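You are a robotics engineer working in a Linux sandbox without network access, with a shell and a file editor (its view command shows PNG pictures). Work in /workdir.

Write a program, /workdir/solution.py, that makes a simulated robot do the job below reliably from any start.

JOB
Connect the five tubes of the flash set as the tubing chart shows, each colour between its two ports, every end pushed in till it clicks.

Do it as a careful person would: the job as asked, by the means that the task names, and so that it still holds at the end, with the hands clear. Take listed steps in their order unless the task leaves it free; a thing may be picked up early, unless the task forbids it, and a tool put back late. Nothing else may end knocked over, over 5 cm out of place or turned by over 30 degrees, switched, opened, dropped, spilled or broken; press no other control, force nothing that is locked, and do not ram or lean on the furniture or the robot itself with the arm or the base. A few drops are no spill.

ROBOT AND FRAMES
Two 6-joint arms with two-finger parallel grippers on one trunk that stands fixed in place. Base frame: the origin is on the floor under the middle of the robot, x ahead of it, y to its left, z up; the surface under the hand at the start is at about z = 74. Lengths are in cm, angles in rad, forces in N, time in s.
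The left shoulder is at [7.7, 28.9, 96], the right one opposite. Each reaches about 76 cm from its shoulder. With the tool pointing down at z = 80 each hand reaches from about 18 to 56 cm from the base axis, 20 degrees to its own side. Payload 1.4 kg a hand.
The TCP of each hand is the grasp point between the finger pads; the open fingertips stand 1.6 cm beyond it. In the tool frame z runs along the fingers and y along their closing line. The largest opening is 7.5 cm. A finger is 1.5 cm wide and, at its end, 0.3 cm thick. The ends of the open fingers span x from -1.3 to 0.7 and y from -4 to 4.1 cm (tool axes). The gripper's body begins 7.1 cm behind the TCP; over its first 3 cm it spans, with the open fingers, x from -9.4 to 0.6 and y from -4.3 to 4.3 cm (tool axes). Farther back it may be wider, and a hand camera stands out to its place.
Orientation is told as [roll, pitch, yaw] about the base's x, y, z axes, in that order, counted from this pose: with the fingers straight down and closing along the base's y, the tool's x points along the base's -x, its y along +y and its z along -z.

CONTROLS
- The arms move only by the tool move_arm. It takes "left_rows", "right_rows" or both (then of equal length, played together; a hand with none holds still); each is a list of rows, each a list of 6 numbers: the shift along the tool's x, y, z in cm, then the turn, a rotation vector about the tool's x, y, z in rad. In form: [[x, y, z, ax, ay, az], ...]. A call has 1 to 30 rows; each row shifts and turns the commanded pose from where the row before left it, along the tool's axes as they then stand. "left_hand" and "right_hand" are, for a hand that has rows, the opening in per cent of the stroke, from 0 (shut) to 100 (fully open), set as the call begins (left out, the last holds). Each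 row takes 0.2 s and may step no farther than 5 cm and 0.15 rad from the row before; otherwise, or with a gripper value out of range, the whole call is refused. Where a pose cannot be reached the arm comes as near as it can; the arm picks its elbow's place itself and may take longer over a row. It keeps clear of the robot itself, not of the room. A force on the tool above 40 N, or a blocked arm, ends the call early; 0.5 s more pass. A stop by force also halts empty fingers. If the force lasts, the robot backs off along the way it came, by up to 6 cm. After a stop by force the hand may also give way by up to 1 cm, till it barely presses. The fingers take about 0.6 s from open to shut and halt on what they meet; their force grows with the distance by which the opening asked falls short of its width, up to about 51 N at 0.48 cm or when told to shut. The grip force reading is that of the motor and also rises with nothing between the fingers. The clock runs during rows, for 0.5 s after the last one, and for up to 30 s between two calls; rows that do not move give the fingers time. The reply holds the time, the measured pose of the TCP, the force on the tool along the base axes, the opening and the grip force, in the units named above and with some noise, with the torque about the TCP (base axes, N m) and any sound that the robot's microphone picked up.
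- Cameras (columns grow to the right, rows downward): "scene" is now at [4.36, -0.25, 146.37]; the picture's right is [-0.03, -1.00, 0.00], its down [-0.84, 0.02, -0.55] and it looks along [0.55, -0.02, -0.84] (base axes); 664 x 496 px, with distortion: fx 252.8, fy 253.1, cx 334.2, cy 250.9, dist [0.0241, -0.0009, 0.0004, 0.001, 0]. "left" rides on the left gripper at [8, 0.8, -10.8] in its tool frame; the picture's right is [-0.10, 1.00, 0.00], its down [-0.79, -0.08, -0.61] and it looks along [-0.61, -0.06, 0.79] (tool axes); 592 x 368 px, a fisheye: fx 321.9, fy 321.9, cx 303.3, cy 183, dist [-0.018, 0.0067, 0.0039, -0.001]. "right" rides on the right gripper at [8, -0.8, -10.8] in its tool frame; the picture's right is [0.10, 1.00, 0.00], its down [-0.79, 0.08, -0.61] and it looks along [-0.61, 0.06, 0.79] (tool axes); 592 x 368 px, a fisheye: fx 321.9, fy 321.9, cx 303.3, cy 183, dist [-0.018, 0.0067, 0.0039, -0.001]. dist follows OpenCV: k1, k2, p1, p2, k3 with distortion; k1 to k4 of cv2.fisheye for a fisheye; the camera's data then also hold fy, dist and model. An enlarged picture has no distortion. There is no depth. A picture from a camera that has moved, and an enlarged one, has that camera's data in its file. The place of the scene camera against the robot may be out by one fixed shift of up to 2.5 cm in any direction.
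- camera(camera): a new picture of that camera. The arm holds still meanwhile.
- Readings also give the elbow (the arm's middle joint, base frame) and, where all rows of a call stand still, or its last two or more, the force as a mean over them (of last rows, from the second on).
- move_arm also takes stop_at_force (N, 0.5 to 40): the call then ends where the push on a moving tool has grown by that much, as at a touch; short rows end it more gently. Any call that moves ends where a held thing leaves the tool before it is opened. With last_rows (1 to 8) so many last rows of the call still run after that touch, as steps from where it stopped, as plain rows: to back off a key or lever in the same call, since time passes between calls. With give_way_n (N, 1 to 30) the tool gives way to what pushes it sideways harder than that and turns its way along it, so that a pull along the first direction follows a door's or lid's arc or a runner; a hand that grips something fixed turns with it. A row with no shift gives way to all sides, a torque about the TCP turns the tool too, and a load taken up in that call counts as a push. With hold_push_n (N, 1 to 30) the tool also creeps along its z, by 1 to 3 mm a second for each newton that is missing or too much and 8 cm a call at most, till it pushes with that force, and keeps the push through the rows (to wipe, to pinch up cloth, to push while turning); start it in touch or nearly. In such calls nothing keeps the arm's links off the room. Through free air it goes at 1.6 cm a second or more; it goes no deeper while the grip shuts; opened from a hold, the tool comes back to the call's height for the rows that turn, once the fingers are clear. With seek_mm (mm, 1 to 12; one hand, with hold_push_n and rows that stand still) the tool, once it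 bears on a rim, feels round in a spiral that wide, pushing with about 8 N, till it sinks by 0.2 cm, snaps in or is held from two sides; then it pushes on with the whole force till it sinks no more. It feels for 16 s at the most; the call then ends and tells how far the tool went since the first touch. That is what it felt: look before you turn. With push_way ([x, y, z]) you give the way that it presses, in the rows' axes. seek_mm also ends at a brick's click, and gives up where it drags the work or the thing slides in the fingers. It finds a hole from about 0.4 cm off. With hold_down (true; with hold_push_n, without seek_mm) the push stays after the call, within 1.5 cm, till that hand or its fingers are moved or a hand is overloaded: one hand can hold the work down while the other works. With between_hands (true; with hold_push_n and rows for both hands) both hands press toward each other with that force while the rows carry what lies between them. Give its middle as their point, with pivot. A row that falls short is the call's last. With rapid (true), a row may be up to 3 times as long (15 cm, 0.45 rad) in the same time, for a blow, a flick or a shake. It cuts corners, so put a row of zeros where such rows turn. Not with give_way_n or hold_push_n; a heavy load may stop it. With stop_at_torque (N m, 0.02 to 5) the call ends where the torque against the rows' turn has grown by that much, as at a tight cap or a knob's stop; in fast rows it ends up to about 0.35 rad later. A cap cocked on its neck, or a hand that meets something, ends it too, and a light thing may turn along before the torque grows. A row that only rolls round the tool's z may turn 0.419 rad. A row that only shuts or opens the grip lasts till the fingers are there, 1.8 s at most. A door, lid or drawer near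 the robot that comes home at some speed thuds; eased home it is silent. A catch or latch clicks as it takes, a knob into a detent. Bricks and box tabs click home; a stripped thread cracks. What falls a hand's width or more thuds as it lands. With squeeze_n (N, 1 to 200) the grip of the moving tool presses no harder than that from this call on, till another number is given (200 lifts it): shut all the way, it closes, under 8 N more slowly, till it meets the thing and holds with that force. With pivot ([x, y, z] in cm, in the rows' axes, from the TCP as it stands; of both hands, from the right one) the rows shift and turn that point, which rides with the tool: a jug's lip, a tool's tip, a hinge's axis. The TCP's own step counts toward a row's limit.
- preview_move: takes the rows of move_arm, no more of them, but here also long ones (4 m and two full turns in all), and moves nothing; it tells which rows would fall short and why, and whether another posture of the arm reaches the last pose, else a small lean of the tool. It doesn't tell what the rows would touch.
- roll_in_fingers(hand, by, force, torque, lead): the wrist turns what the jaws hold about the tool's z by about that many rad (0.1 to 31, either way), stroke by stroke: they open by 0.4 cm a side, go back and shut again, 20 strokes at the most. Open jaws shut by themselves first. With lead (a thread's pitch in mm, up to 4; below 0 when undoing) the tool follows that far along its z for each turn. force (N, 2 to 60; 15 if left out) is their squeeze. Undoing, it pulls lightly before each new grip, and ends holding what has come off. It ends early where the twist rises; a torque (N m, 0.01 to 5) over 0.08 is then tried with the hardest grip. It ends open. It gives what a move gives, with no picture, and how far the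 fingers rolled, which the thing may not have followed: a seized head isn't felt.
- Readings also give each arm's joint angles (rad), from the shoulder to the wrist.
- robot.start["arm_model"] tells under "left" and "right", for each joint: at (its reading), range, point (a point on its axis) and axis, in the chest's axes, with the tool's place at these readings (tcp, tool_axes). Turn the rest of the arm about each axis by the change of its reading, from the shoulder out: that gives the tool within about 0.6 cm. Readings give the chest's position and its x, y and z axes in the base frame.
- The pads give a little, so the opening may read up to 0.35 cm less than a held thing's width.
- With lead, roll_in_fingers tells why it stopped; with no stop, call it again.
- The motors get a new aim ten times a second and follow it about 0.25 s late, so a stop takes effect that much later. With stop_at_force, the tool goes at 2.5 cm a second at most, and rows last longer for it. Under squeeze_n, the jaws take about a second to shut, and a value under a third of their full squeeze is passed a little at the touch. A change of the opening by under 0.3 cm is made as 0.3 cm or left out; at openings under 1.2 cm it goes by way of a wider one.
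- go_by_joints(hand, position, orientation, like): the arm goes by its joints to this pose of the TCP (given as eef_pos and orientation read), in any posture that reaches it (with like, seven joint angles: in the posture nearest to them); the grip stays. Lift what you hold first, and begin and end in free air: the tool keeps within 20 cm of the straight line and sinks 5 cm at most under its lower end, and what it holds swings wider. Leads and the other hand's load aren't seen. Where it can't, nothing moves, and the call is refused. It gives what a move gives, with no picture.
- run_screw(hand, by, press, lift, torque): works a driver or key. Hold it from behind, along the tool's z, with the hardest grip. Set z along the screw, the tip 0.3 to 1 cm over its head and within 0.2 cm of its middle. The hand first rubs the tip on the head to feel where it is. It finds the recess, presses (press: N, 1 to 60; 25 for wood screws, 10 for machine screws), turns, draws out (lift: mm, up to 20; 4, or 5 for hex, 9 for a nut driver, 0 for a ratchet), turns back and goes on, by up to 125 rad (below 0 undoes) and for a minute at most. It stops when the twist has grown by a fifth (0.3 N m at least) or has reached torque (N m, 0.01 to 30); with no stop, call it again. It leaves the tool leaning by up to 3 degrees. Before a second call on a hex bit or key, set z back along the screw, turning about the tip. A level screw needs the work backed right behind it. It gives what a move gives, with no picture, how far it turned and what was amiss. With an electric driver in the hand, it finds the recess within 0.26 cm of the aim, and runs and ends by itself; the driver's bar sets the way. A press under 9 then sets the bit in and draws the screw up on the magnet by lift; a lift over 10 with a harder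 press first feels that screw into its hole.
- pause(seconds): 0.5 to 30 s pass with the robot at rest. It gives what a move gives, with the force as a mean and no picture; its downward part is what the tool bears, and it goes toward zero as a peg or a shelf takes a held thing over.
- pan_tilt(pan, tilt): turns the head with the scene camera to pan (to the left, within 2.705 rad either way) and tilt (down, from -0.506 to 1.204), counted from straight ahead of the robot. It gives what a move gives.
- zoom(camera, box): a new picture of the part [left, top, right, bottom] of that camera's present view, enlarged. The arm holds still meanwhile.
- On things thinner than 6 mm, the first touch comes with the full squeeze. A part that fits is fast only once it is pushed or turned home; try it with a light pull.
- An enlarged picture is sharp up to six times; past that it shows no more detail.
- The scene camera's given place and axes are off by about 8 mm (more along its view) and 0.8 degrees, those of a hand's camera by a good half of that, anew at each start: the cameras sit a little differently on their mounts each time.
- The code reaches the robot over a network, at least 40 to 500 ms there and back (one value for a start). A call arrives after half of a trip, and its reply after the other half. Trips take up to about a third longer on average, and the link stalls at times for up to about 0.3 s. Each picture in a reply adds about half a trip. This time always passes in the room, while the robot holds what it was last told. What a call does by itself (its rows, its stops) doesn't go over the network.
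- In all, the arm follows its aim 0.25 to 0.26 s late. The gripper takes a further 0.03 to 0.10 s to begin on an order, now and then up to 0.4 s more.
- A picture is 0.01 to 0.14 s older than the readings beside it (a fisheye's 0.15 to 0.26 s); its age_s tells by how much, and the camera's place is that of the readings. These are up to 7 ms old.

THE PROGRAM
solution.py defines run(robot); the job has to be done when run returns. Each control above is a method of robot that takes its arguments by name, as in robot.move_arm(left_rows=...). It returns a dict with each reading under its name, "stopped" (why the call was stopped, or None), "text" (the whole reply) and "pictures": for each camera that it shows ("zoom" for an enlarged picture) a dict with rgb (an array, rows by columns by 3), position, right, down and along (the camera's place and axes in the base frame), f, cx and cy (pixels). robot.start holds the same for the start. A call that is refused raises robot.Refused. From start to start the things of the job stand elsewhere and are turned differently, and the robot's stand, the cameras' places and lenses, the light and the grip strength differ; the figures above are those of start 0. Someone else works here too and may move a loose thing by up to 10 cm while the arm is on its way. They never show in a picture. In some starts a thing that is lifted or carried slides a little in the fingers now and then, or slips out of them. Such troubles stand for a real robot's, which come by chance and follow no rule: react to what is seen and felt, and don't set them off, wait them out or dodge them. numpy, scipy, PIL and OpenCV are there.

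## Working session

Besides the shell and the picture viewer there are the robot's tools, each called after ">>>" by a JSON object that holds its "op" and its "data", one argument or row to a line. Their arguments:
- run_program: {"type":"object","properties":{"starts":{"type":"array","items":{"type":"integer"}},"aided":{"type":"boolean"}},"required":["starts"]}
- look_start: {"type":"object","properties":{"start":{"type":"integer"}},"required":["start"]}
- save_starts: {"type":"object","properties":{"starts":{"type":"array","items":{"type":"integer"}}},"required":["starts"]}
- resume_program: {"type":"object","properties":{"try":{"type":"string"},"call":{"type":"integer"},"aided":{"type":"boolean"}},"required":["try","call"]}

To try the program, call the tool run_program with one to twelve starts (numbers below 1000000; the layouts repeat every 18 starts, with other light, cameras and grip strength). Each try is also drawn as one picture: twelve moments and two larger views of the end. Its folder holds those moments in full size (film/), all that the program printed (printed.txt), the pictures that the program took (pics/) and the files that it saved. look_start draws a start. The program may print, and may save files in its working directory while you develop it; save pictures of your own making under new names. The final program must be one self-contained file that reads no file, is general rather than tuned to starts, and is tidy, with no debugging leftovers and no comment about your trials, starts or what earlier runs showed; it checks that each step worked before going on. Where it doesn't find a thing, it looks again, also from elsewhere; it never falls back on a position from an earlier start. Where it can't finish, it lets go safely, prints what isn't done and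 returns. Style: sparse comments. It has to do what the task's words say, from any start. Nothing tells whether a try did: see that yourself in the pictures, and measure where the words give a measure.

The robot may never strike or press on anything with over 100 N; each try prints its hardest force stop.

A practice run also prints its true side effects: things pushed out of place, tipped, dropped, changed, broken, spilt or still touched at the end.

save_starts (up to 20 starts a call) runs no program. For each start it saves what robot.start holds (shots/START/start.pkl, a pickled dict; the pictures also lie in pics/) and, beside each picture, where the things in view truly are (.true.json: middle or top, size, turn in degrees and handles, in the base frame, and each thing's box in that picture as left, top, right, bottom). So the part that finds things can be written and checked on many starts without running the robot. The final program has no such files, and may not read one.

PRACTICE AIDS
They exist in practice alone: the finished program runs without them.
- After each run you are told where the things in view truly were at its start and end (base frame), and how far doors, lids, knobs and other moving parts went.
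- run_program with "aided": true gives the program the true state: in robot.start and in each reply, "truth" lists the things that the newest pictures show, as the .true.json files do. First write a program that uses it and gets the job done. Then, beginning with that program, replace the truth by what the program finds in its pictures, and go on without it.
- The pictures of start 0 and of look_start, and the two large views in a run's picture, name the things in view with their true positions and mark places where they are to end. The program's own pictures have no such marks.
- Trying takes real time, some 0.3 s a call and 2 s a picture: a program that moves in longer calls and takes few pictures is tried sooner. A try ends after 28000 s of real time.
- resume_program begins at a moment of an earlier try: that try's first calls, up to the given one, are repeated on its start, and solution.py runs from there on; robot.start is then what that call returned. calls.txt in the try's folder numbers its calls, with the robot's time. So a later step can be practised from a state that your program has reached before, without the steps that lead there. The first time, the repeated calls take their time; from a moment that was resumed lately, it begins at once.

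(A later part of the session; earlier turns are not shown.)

```bash
cd /workdir && cat job.py; cat harness.py; cat dev.py
```

```text
from plan import *

FRONT_VIEW = [100, 30, 510, 300]
SETBACKS = (Halted, ValueError, IndexError)  # a fit to a poor picture fails with the latter two


class Job:
    HEAD_AIMS = [(0.0, 1.0), (0.3, 0.95), (-0.3, 0.95), (0.0, 0.8)]
    LOOKS = [(14, -11, 9, 0, 0.6), (10, -10, 9, 0, 0.2), (22, -8, 6, 0, 0.7), (20, -8, 6, -0.8, 0.6),
             (8, -7, 5, 0, 0.7), (-4, -8, 6, -0.5, 0.5), (2, -9, 6, 0.6, 0.5)]
    PORT_AIMS = [(0, -0.05), (0, -0.24), (-0.17, -0.1), (0.17, -0.1), (0, 0.14)]

    def __init__(self, robot):
        self.rig = Rig(robot)
        self.scene = View(robot.start["pictures"]["scene"])
        self.head_aims = list(self.HEAD_AIMS)
        self.scene_pose, self.planner, self.filled = None, None, {}

    def overview(self):
        boxes = [self.scene.box(grid([27, 60], [y - 22, y + 22], [BENCH_Z])) for y in (40, 0, -40)]
        return [View(self.rig.zoom("scene", box)) for box in boxes]

    def look_elsewhere(self):
        """Turns the head to an aim that it has not had yet."""
        if not self.head_aims:
            raise Halted("nothing more can be seen to do")
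        pan, tilt = self.head_aims.pop(0)
        self.rig.call("pan_tilt", pan=pan, tilt=tilt)
        before, self.scene = self.scene, View(self.rig.call("camera", camera="scene")["pictures"]["scene"])
        if self.scene_pose:
            (R, t), back = self.scene_pose, rot(-self.rig.calibration.x[3] * Z)
            prior = self.scene.at(back @ self.scene.R @ before.R.T @ back.T @ R, t + back @ (self.scene.t - before.t))
            views = [view.at(prior.R, prior.t) for view in self.overview()]
            self.scene_pose = fit_front(views, prior, (0.3, 0.015), (1.0, 0.5, 0.3, 0.15, 0.1))[:2]

    def find_set(self):
        for arm in self.rig.arms:
            arm.park()
        while not (found := locate_set(views := self.overview())):
            self.look_elsewhere()
        origin, yaw, *self.scene_pose = found
        self.rig.calibration = Calibration({a.hand: a.chain for a in self.rig.arms}, origin, yaw)
        plan = Plan([v.at(*self.scene_pose) for v in views], (-30, -90), (0, 30))
        self.planner = Planner(self.rig.arms, plan.bench_edges())

    def calibrate(self, arm):
        """Looks at the set's front from several poses to learn where the hand truly is."""
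        calibration, views, readings = self.rig.calibration, [], []
        for y, x, z, yaw, tilt in self.LOOKS:
            pose = vec(x, np.clip(arm.side * y - calibration.x[1], -54, -3), z, arm.side * yaw, tilt, 0)
            if not arm.reaches(pose) or z < CLEAR and not calibration.sightings_of(arm.hand):
                continue
            if views:
                arm.move(pose, rest=2)
            else:
                arm.reach_out(pose, STROKE)
            views.append(arm.look(FRONT_VIEW))
            readings.append(arm.reading())
            self.sight(arm, views[-1], readings[-1], 3.0 if calibration.sightings_of(arm.hand) else 6.0)
        if len(calibration.sightings_of(arm.hand)) < 3:
            raise Halted(f"the {arm.hand} hand's camera does not see the ports")
        shift = find_fingertips(views, arm.sense("finger_gap"))
        if np.linalg.norm(arm.shift + shift) > 2:
            raise Halted(f"the {arm.hand} hand's camera does not see the fingertips")
        arm.shift = arm.shift + shift
        calibration.sightings = [s for s in calibration.sightings if s[0] != arm.hand]
        for view, reading in zip(views, readings):
            self.sight(arm, view.at(*arm.mount()), reading, 3.0)
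        print(arm.hand, len(calibration.sightings_of(arm.hand)), len(views), arm.shift, calibration.x[:4], self.planner.edges)  # DBG

    def sight(self, arm, view, reading, reach):
        """Adds what a hand's picture shows of the set's front to the calibration."""
        p, R = self.rig.calibration.true_pose(arm.hand, *reading)
        R, t, information, count = sight_front(view.at(R @ view.R, p + R @ view.t), reach, (reach / 3, 0.05))
        if count > 40:
            self.rig.calibration.add(arm.hand, reading, (view.R, view.t), R, t, information)

    def tip_error(self, arm):
        """How far the fingertips are seen to be from where the calibration puts them."""
        view = arm.look(FRONT_VIEW)
        prior = arm.in_set(view)
        R, t, information, count = fit_front([prior], prior, (0.35, 0.03))
        if count < 40:
            return np.zeros(3)
        self.rig.calibration.add(arm.hand, arm.reading(), arm.mount(), R, t, information)
        return t + R @ view.R.T @ (TIP - view.t) - arm.tip()

    def survey(self):
        plan = Plan([v.at(*self.scene_pose) for v in self.overview()], (-22, -78), (10, 36))
        self.planner.layout = layout = Layout(plan, self.planner.edges, self.filled)
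        print(*[f"({p} gone)" for p in set(self.filled) - set(layout.filled)], *[f"({p} out {o:.2f})" for p, o in layout.filled.items() if o > PROUD or p not in self.filled], end="")  # DBG
        self.filled = dict(layout.filled)

    def look_again(self, arm, step):
        """The shift and turn of the place to be taken from where it was, as the hand's camera sees it."""
        (p, R), spot, way = arm.frame(), flat(step.path[0]), towards(step.yaw)
        view = arm.in_set(arm.look_at(R.T @ (upright(spot, RADIUS) - p), 5))
        plan = Plan([view], step.path[0, :2] - 6, step.path[0, :2] + 6)
        if step.behind < BODY:
            plug = Plug(spot + step.behind * way, step.yaw)
            if step.guessed:
                plug = (plan.plugs(step.colour, np.abs(plan.x + 1j * plan.y - spot) < 4) or [plug])[0]

            def likeness(poses):
                return plan.likeness(step.colour, poses) - 0.3 * ramp(np.abs(flat(poses) - plug.centre), 0.6, 1.2)

            pose, score = climb(likeness, [plug.centre.real, plug.centre.imag, plug.yaw], (0.5, 0.5, 0.1), 7, 300)
            shift, turn = flat(pose) - step.behind * towards(pose[2]) - spot, wrap(pose[2] - step.yaw)
        else:
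            sideways = np.linspace(-0.9, 0.9, 19)
            spots = upright(spot + way * (np.linspace(-1, 1, 9) + 1j * sideways[:, None]), 0.25)
            shows = plan.read(plan.tubes[step.colour], on_level(plan.eye, spots, RADIUS)).mean(1)
            shows = ndimage.uniform_filter1d(shows, 5)
            shift, turn, score = 1j * way * sideways[(shows - 0.1 * np.abs(sideways)).argmax()], 0, shows.max()
        print(f" seen {abs(shift):.2f},{turn:.2f}|{score:.2f}", end="")  # DBG
        if score < 0.45 + 0.25 * step.guessed or abs(shift) > 1.5 + 2.5 * step.guessed or abs(turn) > 0.8:
            raise Halted(f"the {step.colour} tube is not where it was")
        return pose_at(shift, 0, turn, 0)

    def close_on(self, arm, step):
        gap = arm.grip(0)
        if not -0.42 < gap - width_at(step.behind) < 0.2:
            print(" gap", gap, end="")  # DBG
            raise Halted(f"the fingers did not close on the {step.colour} tube")

    def take(self, step):
        """Grips the tube and lifts it to the height of its path."""
        arm, pose, gap = step.arm, raised(step.path[0], 0), width_at(step.behind) + 1
        hover = np.r_[pose[:2], 6, pose[3], min(pose[4], 0.45), pose[5]]
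        arm.reach_out(hover if self.planner.fits(arm, hover, gap) else raised(pose, CLEAR), gap)
        pose = pose + self.look_again(arm, step)
        if self.planner.room(pose, gap) < 0.1 or not arm.reaches(pose, 0.02):
            raise Halted("there is no room for the hand")
        arm.move(raised(pose, 5), raised(pose, 2.1), step=2, rest=1)
        arm.settle(0.1, 2)
        height = arm.touch_down()
        print(" down", np.round(arm.tip() - pose[:3], 2), f'F{arm.sense("mean force")[2]:.0f}', end="")  # DBG
        if height > 0.95:
            raise Halted("the fingers landed on something")
        if arm.sense("mean force")[2] > 9:
            arm.nudge(0.12 * Z)
        self.close_on(arm, step)
        return raised(pose, step.path[0, 2])

    def carry(self, arm, poses):
        gap = arm.sense("finger_gap")
        arm.move(*poses, step=2.5, turn=0.12, rest=2)
        if arm.sense("finger_gap") < min(0.6 * gap, gap - 0.08):
            raise Halted("the tube slipped out")

    def put_down(self, arm, gap):
        arm.nudge((0.5 - arm.tip()[2]) * Z, step=0.4, rest=1)
        arm.grip(gap + 0.3)

    def move(self, step):
        self.carry(step.arm, [self.take(step), *step.path[1:], raised(step.path[-1], LOW)])
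        self.put_down(step.arm, width_at(step.behind) + 1)

    def rake(self, step):
        arm, start, end = step.arm, step.path[0], step.path[-1]
        arm.reach_out(raised(start, CLEAR) - AHEAD, 0)
        arm.move(raised(start, 2.1) - 0.3 * AHEAD, step=1.5, rest=1)
        arm.goal = raised(start, 2.1)
        arm.settle(0.1, 2)
        arm.goal = raised(end, arm.touch_down())
        print(" down", np.round(arm.tip() - start[:3], 2), arm.sense("mean force"), end="")  # DBG
        arm.nudge((end[0] - start[0]) * X + 0.08 * Z, step=0.6, rest=1)

    def held(self, arm, step):
        """The nose and the axis of the plug between the fingers, in the hand's frame."""
        axes = attitude(0, TILT).T
        centre = TIP + axes @ vec(step.behind, 0, 0.55)
        view = arm.look_at(centre, 2.2)
        for guess in (0, 0.4, -0.35):
            middle, axis, score = fit_held(view, centre + guess * axes[:, 2], axes)
            print(f" held p{-np.degrees(axis @ axes[:, 2]):.0f}|{score:.2f}", end="")  # DBG
            if score > 0.33:
                return middle + NOSE * axis, axis
        if self.planner.tries[self.planner.attempt(step)] < 3:
            raise Halted("the plug does not show well between the fingers")
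        return centre + NOSE * axes[:, 0], axes[:, 0]

    def connect(self, step):
        arm, port, planner = step.arm, step.port, self.planner
        ready = port_pose(port, 4)
        self.carry(arm, [self.take(step), *step.path[1:], ready])
        for dy, dz in self.PORT_AIMS:
            nose, axis = self.held(arm, step)
            level = attitude(0, TILT) @ axis
            tilt = TILT - np.arcsin(level[2])
            pose = vec(0, 0, 0, -np.angle(flat(level)), np.clip(tilt, 0.6, 0.92), 0)
            error = self.tip_error(arm)
            pose[:3] = vec(-0.5, PORTS[port] + dy, PORT_Z + dz) - attitude(*pose[3:]) @ (nose - TIP) - error
            home = pose + 1.4 * AHEAD
            if abs(tilt - pose[4]) > 0.06 or planner.room(home, 1.3) < 0 or not arm.reaches(home, 0.02):
                raise Halted("the plug sits askew in the fingers")
            arm.move(pose - 0.7 * AHEAD, pose, step=0.8, rest=1)
            arm.settle(0.06)
            entered = self.push(arm, nose, 0.5, 20)
            if self.rig.clicked():
                self.filled[port] = 0.0
                arm.grip(2.6)
                return
            self.carry(arm, [pose - AHEAD, ready])
            if entered:
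                break
        raise Halted(f"the {step.colour} plug did not click into {port}")

    def seat(self, step):
        arm, pose = step.arm, step.path[0]
        arm.reach_out(raised(pose, 7) - 2 * AHEAD, OPEN)
        pose = pose - np.r_[self.tip_error(arm), 0, 0, 0]
        arm.move(raised(pose, 5), pose, step=1.2, rest=1)
        arm.settle(0.08)
        self.close_on(arm, step)
        nose = TIP + attitude(0, TILT).T @ vec(BEHIND + NOSE, 0, 0.5)
        self.push(arm, nose, 0, 20 if self.planner.layout.filled[step.port] > 0.35 else 14)
        self.filled[step.port] = 0.0
        arm.grip(2.6)

    def push(self, arm, nose, clearance, most):
        """Pushes the held plug ahead, ever harder till it clicks, and eases off. False if it stays on the rim."""
        (p, R), lag, start = arm.aim, arm.aim[0] - arm.reading()[0], arm.tip()[0]
        ahead = heading(self.rig.calibration.x[3])

        def lean(force, dip=0.0):
            point, turned = p + R @ nose + (arm.tip()[0] - start - 0.025 * force + 0.15) * ahead, rot(-dip * Y) @ R
            arm.press((point - turned @ nose, turned), nose, force * ahead)

        self.rig.sounds.clear()
        arm.drive([(p + (clearance + 0.1) * ahead, R)], step=0.3, rest=1)
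        depths = []
        for force, dip in [(2, 0), (5, 0), (8, 0), (11, 0), (13.5, 0), (16, 0), (18, 0), (18, 0.06), (20, 0.06)]:
            if force > most or dip and not clearance:
                break
            lean(force, dip)
            depths.append(arm.tip()[0] - start - clearance)
            if self.rig.clicked():
                lean(force, dip)
                print(f" more {arm.tip()[0] - start - clearance - depths[-1]:.2f}", end="")  # DBG
                break
            if clearance and force == 8 and depths[-1] - depths[0] < 0.27 and depths[-1] < 0.45:
                print(" rim", np.array(depths), end="")  # DBG
                arm.drive([(p + clearance * ahead, R)], step=1.0, rest=1)
                return False
        print(f" push {len(depths)}:{depths[-1] if depths else 0:.2f}", *self.rig.sounds, end="")  # DBG
        lean(6)
        arm.drive([(arm.reading()[0] + lag, R)], step=0.8, rest=1)
        return True

    def let_go(self, arm):
        """Lays down whatever the hand holds, unless it is in a port, and opens."""
        if arm.goal is None or not arm.shut:
            return
        pose = arm.pose()
        in_port = pose[0] > -1.9 and abs(pose[2] - PORT_Z + 0.5) < 0.6 and abs(pose[3]) < 0.3
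        if pose[2] > 1.0 and arm.sense("finger_gap") > 0.08 and not in_port:
            clear = np.r_[min(pose[0], -6.5), pose[1:4], min(pose[4], TILT), pose[5]]
            arm.move(clear, raised(clear, 1.8), step=1, rest=1)
            self.put_down(arm, OPEN)
        else:
            arm.grip(arm.sense("finger_gap") + 1.3)

    def withdraw(self, arm):
        """Frees the hand and parks it."""
        for _ in range(4):
            try:
                self.let_go(arm)
                return arm.park()
            except Halted:
                print("  (withdraw halted)", end="")  # DBG
                with suppress(Halted):
                    arm.grip(OPEN)
                    arm.nudge(2 * Z - X, step=1, rest=1)
        raise Halted(f"the {arm.hand} arm is caught")

    def perform(self, action, arm, *arguments):
        """Whether the action went through; the arm is parked in either case."""
        try:
            action(*arguments)
            return True
        except SETBACKS:
            import sys, traceback; print(f"\n  HALTED {str(sys.exc_info()[1])[:90]}", "" if sys.exc_info()[0] is Halted else traceback.format_exc(), end="")  # DBG
            return False
        finally:
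            self.withdraw(arm)
            print()  # DBG

    def work(self):
        self.find_set()
        for arm in self.rig.arms:
            if not any(self.perform(self.calibrate, arm, arm) for _ in range(3)):
                raise Halted(f"the {arm.hand} hand could not be located")
        for _ in range(60):
            step = None
            with suppress(*SETBACKS):
                self.survey()
                if not self.planner.layout.undone():
                    return
                step = self.planner.choose()
            if step is None:
                print("  (nothing to do)")  # DBG
                self.look_elsewhere()
            else:
                print(f"\n[{self.rig.state['time_s']:.0f}] {step.arm.hand[0]} {step.kind} {step.colour} b{step.behind:.1f}", step.path[0, [0, 1, 3]].round(1), step.port if step.kind in ("connect", "seat") else step.path[-1, [0, 1, 3, 2]].round(1), end="")  # DBG
                done = self.perform(getattr(self, step.kind), step.arm, step)
                self.planner.misses = [] if done else [*self.planner.misses, flat(step.path[0])]
        self.survey()

    def run(self):
        try:
            self.work()
        except SETBACKS as reason:
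            print(f"Stopped: {reason}.")
        layout = self.planner and self.planner.layout
        undone = layout.undone() if layout else list(PORTS)
        print(f"Not done, no plug is home in: {', '.join(undone)}." if undone else "All five tubes are connected.")
import sys; sys.path.insert(0,'/workdir'); from dev import run
import os,pickle,time,sys
from job import *
np.set_printoptions(precision=2,suppress=True,linewidth=220)
class Rec:
    """wraps the robot: keeps pictures with the readings beside them, and all calls"""
    def __init__(s,robot):
        s.r=robot;s.start=robot.start;s.Refused=robot.Refused;s.n=0;s.last=robot.start;s.job=None
        os.makedirs('k',exist_ok=True);s.log=open('calls.pkl','wb')
        pickle.dump(robot.start,open('start.pkl','wb'))
    def __getattr__(s,name):
        def f(**k):
            r=getattr(s.r,name)(**k);s.n+=1
            if 'left_eef_pos' in r: s.last=r
            fr=sys._getframe();names=[];info={}
            while fr:
                if fr.f_code.co_filename.endswith('job.py'):
                    names.append(fr.f_code.co_name)
                    st=fr.f_locals.get('step')
                    if isinstance(st,Step): info.setdefault('step',{a:(b.hand if a=='arm' else b) for a,b in vars(st).items()})
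                fr=fr.f_back
            read={a:b for a,b in s.last.items() if a not in('pictures','text','truth')}
            j=s.job;cal=j.rig.calibration if j else None
            pickle.dump(dict(n=s.n,name=name,fn=names,read=read,aims=[a.aim for a in j.rig.arms] if j else None,x=cal.x.copy() if cal else None),s.log);s.log.flush()
            for key,p in r.get('pictures',{}).items():
                d=dict(p);d['read']=read;d['truth']=r.get('truth');d['info']=info
                d['rgb']=cv2.imencode('.jpg',p['rgb'][...,::-1],[1,97,cv2.IMWRITE_JPEG_SAMPLING_FACTOR,cv2.IMWRITE_JPEG_SAMPLING_FACTOR_444])[1]
                if cal and j.planner:
                    d['x']=cal.x.copy();d['filled']=dict(j.filled);d['scene_pose']=j.scene_pose;d['edges']=j.planner.edges;d['tries']=dict(j.planner.tries)
                    for a in j.rig.arms:
                        if a.hand==k.get('camera'): d['mount']=a.mount();d['frame']=a.frame()
                pickle.dump(d,open(f"k/{s.n:04d}_{k.get('camera')}_{[n for n in names if n!='overview'][0]}.pkl",'wb'))
            return r
        return f
def run(robot):
    if 'left' not in robot.start.get('pictures',{}):
        robot.start['pictures']={c:robot.camera(camera=c)['pictures'][c] for c in('scene','left','right')}
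        if 'arm_model' not in robot.start: robot.start['arm_model']=pickle.load(open('/workdir/runs/016_start17/start.pkl','rb'))['arm_model']
    robot=Rec(robot);robot.job=Job(robot)
    import contextlib,re
    with open('log.txt','w',buffering=1) as f, contextlib.redirect_stdout(f): robot.job.run()
    t=open('log.txt').read()
    print(len(re.findall(r'^\[\d+\]',t,re.M)),'steps',re.findall(r'HALTED .{0,40}|\([A-Z ]+ gone\)|seat \w+| rim|\(nothing to do\)|withdraw halted',t),t.split('\n')[-2])
```

```bash
cd /workdir && python build.py solution.py && awk 'length>120' solution.py; grep -n "print\|DBG" solution.py; python -c "import solution; print('ok')"; wc -l solution.py
```

```text
1714:            print(f"Stopped: {reason}.")
1717:        print(f"Not done, no plug is home in: {', '.join(undone)}." if undone else "All five tubes are connected.")
ok
1721 solution.py
```

>>> {"op": "run_program", "data": {
  "starts": [136,178,141]
}}

```text
start 136: the program ran to its end; ended at 932 s after 521 calls; force stops 0; side effects: none; picture: runs/026_start136/film.png
truly, at the start (base frame, cm): red tube middle [39.0, 10.7, 74.3]; red tube end middle [39.8, 26.7, 74.6], turned 177.0 degrees; red tube end middle [38.3, -5.3, 74.6], turned 177.0 degrees; blue tube middle [41.3, -31.1, 74.4]; blue tube end middle [34.2, -17.2, 74.7], turned -52.0 degrees; blue tube end middle [43.5, -46.7, 74.6], turned 171.0 degrees; yellow tube middle [38.9, -31.5, 74.3]; yellow tube end middle [39.0, -11.8, 74.6], turned 179.0 degrees; yellow tube end middle [39.0, -51.2, 74.6], turned -179.0 degrees; green tube middle [45.5, 19.3, 74.3]; green tube end middle [43.8, 38.2, 74.6], turned -175.0 degrees; green tube end middle [47.2, 0.5, 74.6], turned -175.0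 degrees; black tube middle [42.4, -6.4, 74.3]; black tube end middle [42.0, 13.8, 74.6], turned -179.0 degrees; black tube end middle [42.7, -26.7, 74.6], turned -179.0 degrees; bleed knob middle [54.0, 47.0, 75.3], turned -90.0 degrees
truly, at the end (base frame, cm): red tube middle [39.3, 8.7, 75.3]; red tube end middle [47.2, 16.7, 76.6], turned -173.0 degrees; red tube end middle [47.2, 4.0, 76.6], turned -109.0 degrees; blue tube middle [39.0, 4.3, 75.5]; blue tube end middle [47.2, 11.2, 76.6], turned 73.0 degrees; blue tube end middle [47.2, -1.5, 76.6], turned -69.0 degrees; yellow tube middle [40.2, -19.6, 75.4]; yellow tube end middle [47.2, -7.1, 76.6], turned 33.0 degrees; yellow tube end middle [47.2, -27.2, 76.6], turned 93.0 degrees; green tube middle [37.9, -23.1, 75.5]; green tube end middle [47.2, -14.2, 76.6], turned -93.0 degrees; green tube end middle [47.2, -32.8, 76.6], turned -25.0 degrees; black tube middle [37.8, -30.7, 75.1]; black tube end middle [47.2, -19.8, 76.6], turned 163.0 degrees; black tube end middle [47.2, -41.0, 76.6], turned 74.0 degrees; mug middle [49.0, -75.0, 77.7], turned -50.0 degrees
All five tubes are connected.

start 178: the program ran to its end; ended at 932 s after 505 calls; force stops 0; side effects: none; picture: runs/026_start178/film.png
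truly, at the start (base frame, cm): red tube middle [39.2, 30.1, 74.3]; red tube end middle [40.5, 46.1, 74.6], turned 175.0 degrees; red tube end middle [38.0, 14.1, 74.6], turned 175.0 degrees; blue tube middle [45.5, -18.3, 74.3]; blue tube end middle [45.1, -2.3, 74.6], turned -179.0 degrees; blue tube end middle [45.9, -34.2, 74.6], turned -178.0 degrees; yellow tube middle [38.7, -17.7, 74.3]; yellow tube end middle [40.2, 2.0, 74.6], turned 176.0 degrees; yellow tube end middle [37.1, -37.3, 74.6], turned 176.0 degrees; green tube middle [32.9, 17.1, 74.3]; green tube end middle [33.3, 36.0, 74.6], turned 179.0 degrees; green tube end middle [32.4, -1.9, 74.6], turned 178.0 degrees; black tube middle [47.4, 4.5, 74.3]; black tube end middle [47.2, 24.8, 74.6], turned -180.0 degrees; black tube end middle [47.5, -15.7, 74.6], turned 180.0 degrees
truly, at the end (base frame, cm): red tube middle [39.0, 20.1, 75.3]; red tube end middle [47.2, 26.8, 76.6], turned -22.0 degrees; red tube end middle [47.2, 14.0, 76.6], turned 147.0 degrees; blue tube middle [38.9, 14.6, 75.5]; blue tube end middle [47.2, 21.2, 76.6], turned -150.0 degrees; blue tube end middle [47.2, 8.5, 76.6], turned 41.0 degrees; yellow tube middle [37.8, -7.5, 75.4]; yellow tube end middle [47.2, 3.0, 76.6], turned 171.0 degrees; yellow tube end middle [47.2, -17.2, 76.6], turned -7.0 degrees; green tube middle [38.7, -15.2, 75.3]; green tube end middle [47.2, -4.2, 76.6], turned -91.0 degrees; green tube end middle [47.2, -22.8, 76.6], turned -103.0 degrees; black tube middle [37.8, -20.6, 75.3]; black tube end middle [47.2, -9.8, 76.6], turned 117.0 degrees; black tube end middle [47.1, -31.0, 76.6], turned -105.0 degrees; mug middle [49.0, -65.0, 77.7], turned -50.0 degrees
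All five tubes are connected.

start 141: the program ran to its end; ended at 941 s after 518 calls; force stops 0; side effects: none; picture: runs/026_start141/film.png
truly, at the start (base frame, cm): red tube middle [42.1, 29.1, 74.3]; red tube end middle [46.7, 44.4, 74.6], turned 163.0 degrees; red tube end middle [37.6, 13.7, 74.6], turned 163.0 degrees; blue tube middle [43.5, -14.2, 74.3]; blue tube end middle [45.4, 1.7, 74.7], turned -98.0 degrees; blue tube end middle [40.9, -29.9, 74.7], turned -102.0 degrees; yellow tube middle [41.2, -21.4, 74.3]; yellow tube end middle [40.4, -1.7, 74.6], turned 176.0 degrees; yellow tube end middle [43.2, -41.0, 74.6], turned -177.0 degrees; green tube middle [44.9, 8.7, 74.3]; green tube end middle [44.2, 27.6, 74.6], turned -179.0 degrees; green tube end middle [45.7, -10.2, 74.6], turned 163.0 degrees; black tube middle [42.7, -3.4, 74.4]; black tube end middle [41.5, 16.8, 74.6], turned 162.0 degrees; black tube end middle [44.7, -23.6, 74.7], turned -87.0 degrees; bleed knob middle [54.0, 57.0, 75.3], turned -90.0 degrees
truly, at the end (base frame, cm): red tube middle [39.0, 20.1, 75.3]; red tube end middle [47.2, 26.8, 76.6], turned -89.0 degrees; red tube end middle [47.2, 14.0, 76.6], turned 156.0 degrees; blue tube middle [38.9, 15.0, 75.7]; blue tube end middle [47.2, 21.2, 76.6], turned -90.0 degrees; blue tube end middle [47.2, 8.5, 76.6], turned -90.0 degrees; yellow tube middle [38.8, -8.7, 75.2]; yellow tube end middle [47.2, 3.0, 76.6], turned 99.0 degrees; yellow tube end middle [47.2, -17.2, 76.6], turned 150.0 degrees; green tube middle [38.2, -14.0, 75.4]; green tube end middle [47.2, -4.2, 76.6], turned -131.0 degrees; green tube end middle [47.2, -22.8, 76.6], turned 90.0 degrees; black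 tube middle [37.6, -20.7, 75.4]; black tube end middle [47.2, -9.8, 76.7], turned 146.0 degrees; black tube end middle [47.2, -31.0, 76.6], turned 97.0 degrees; mug middle [49.0, -65.0, 77.7], turned -50.0 degrees
All five tubes are connected.
```

View /workdir/runs/026_start136/film.png

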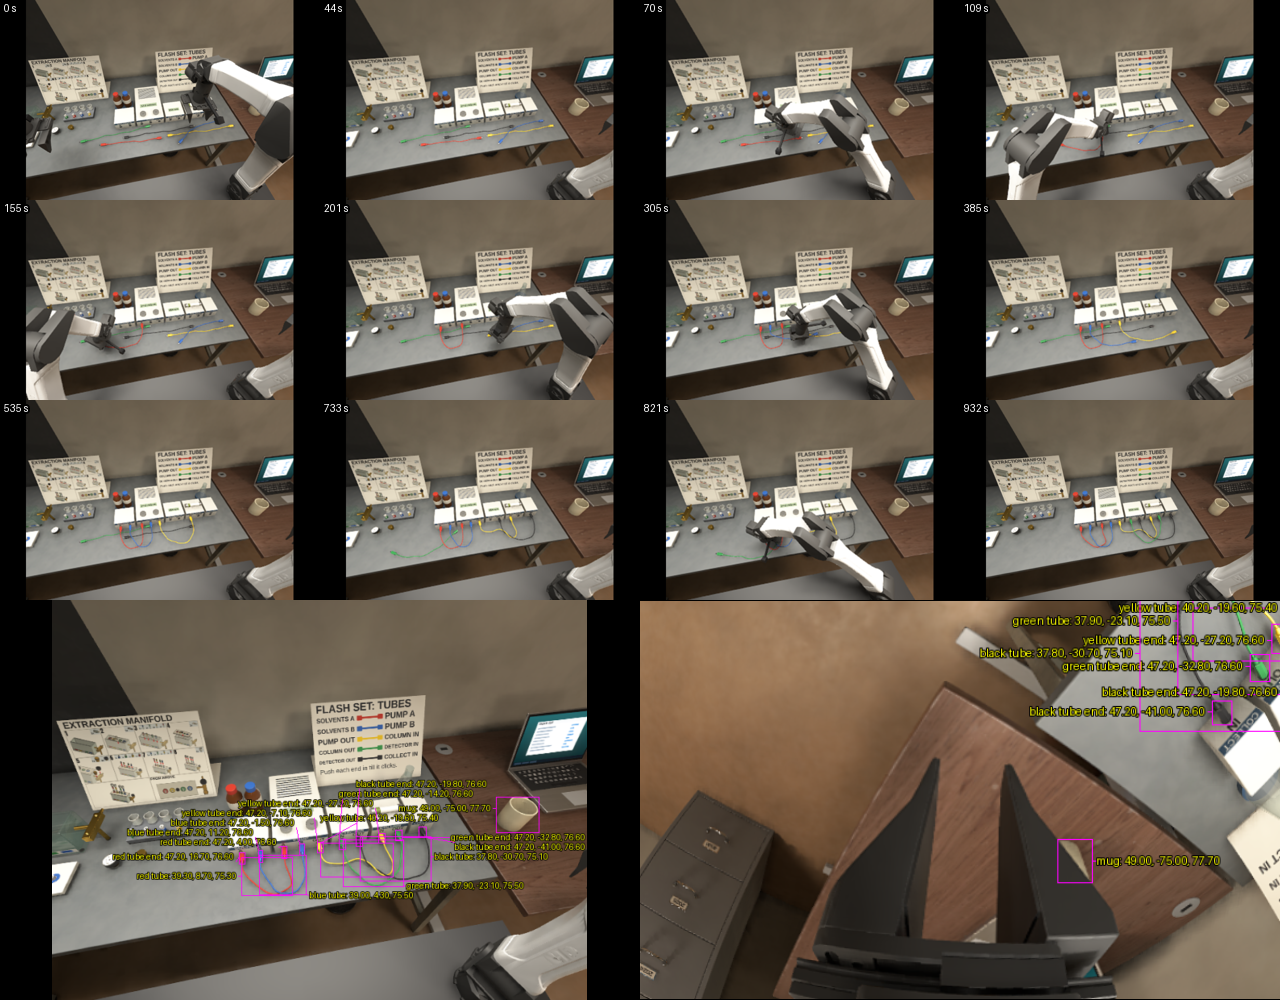

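```bash
cd /workdir && cp solution.py final_v1.py && ls runs/026_start136 | head -20
```

```text
calls.txt
film
film.png
pics
printed.txt
solution.py
```

```bash
cd /workdir && cp harness.py solution.py
```

```text
(no output)
```

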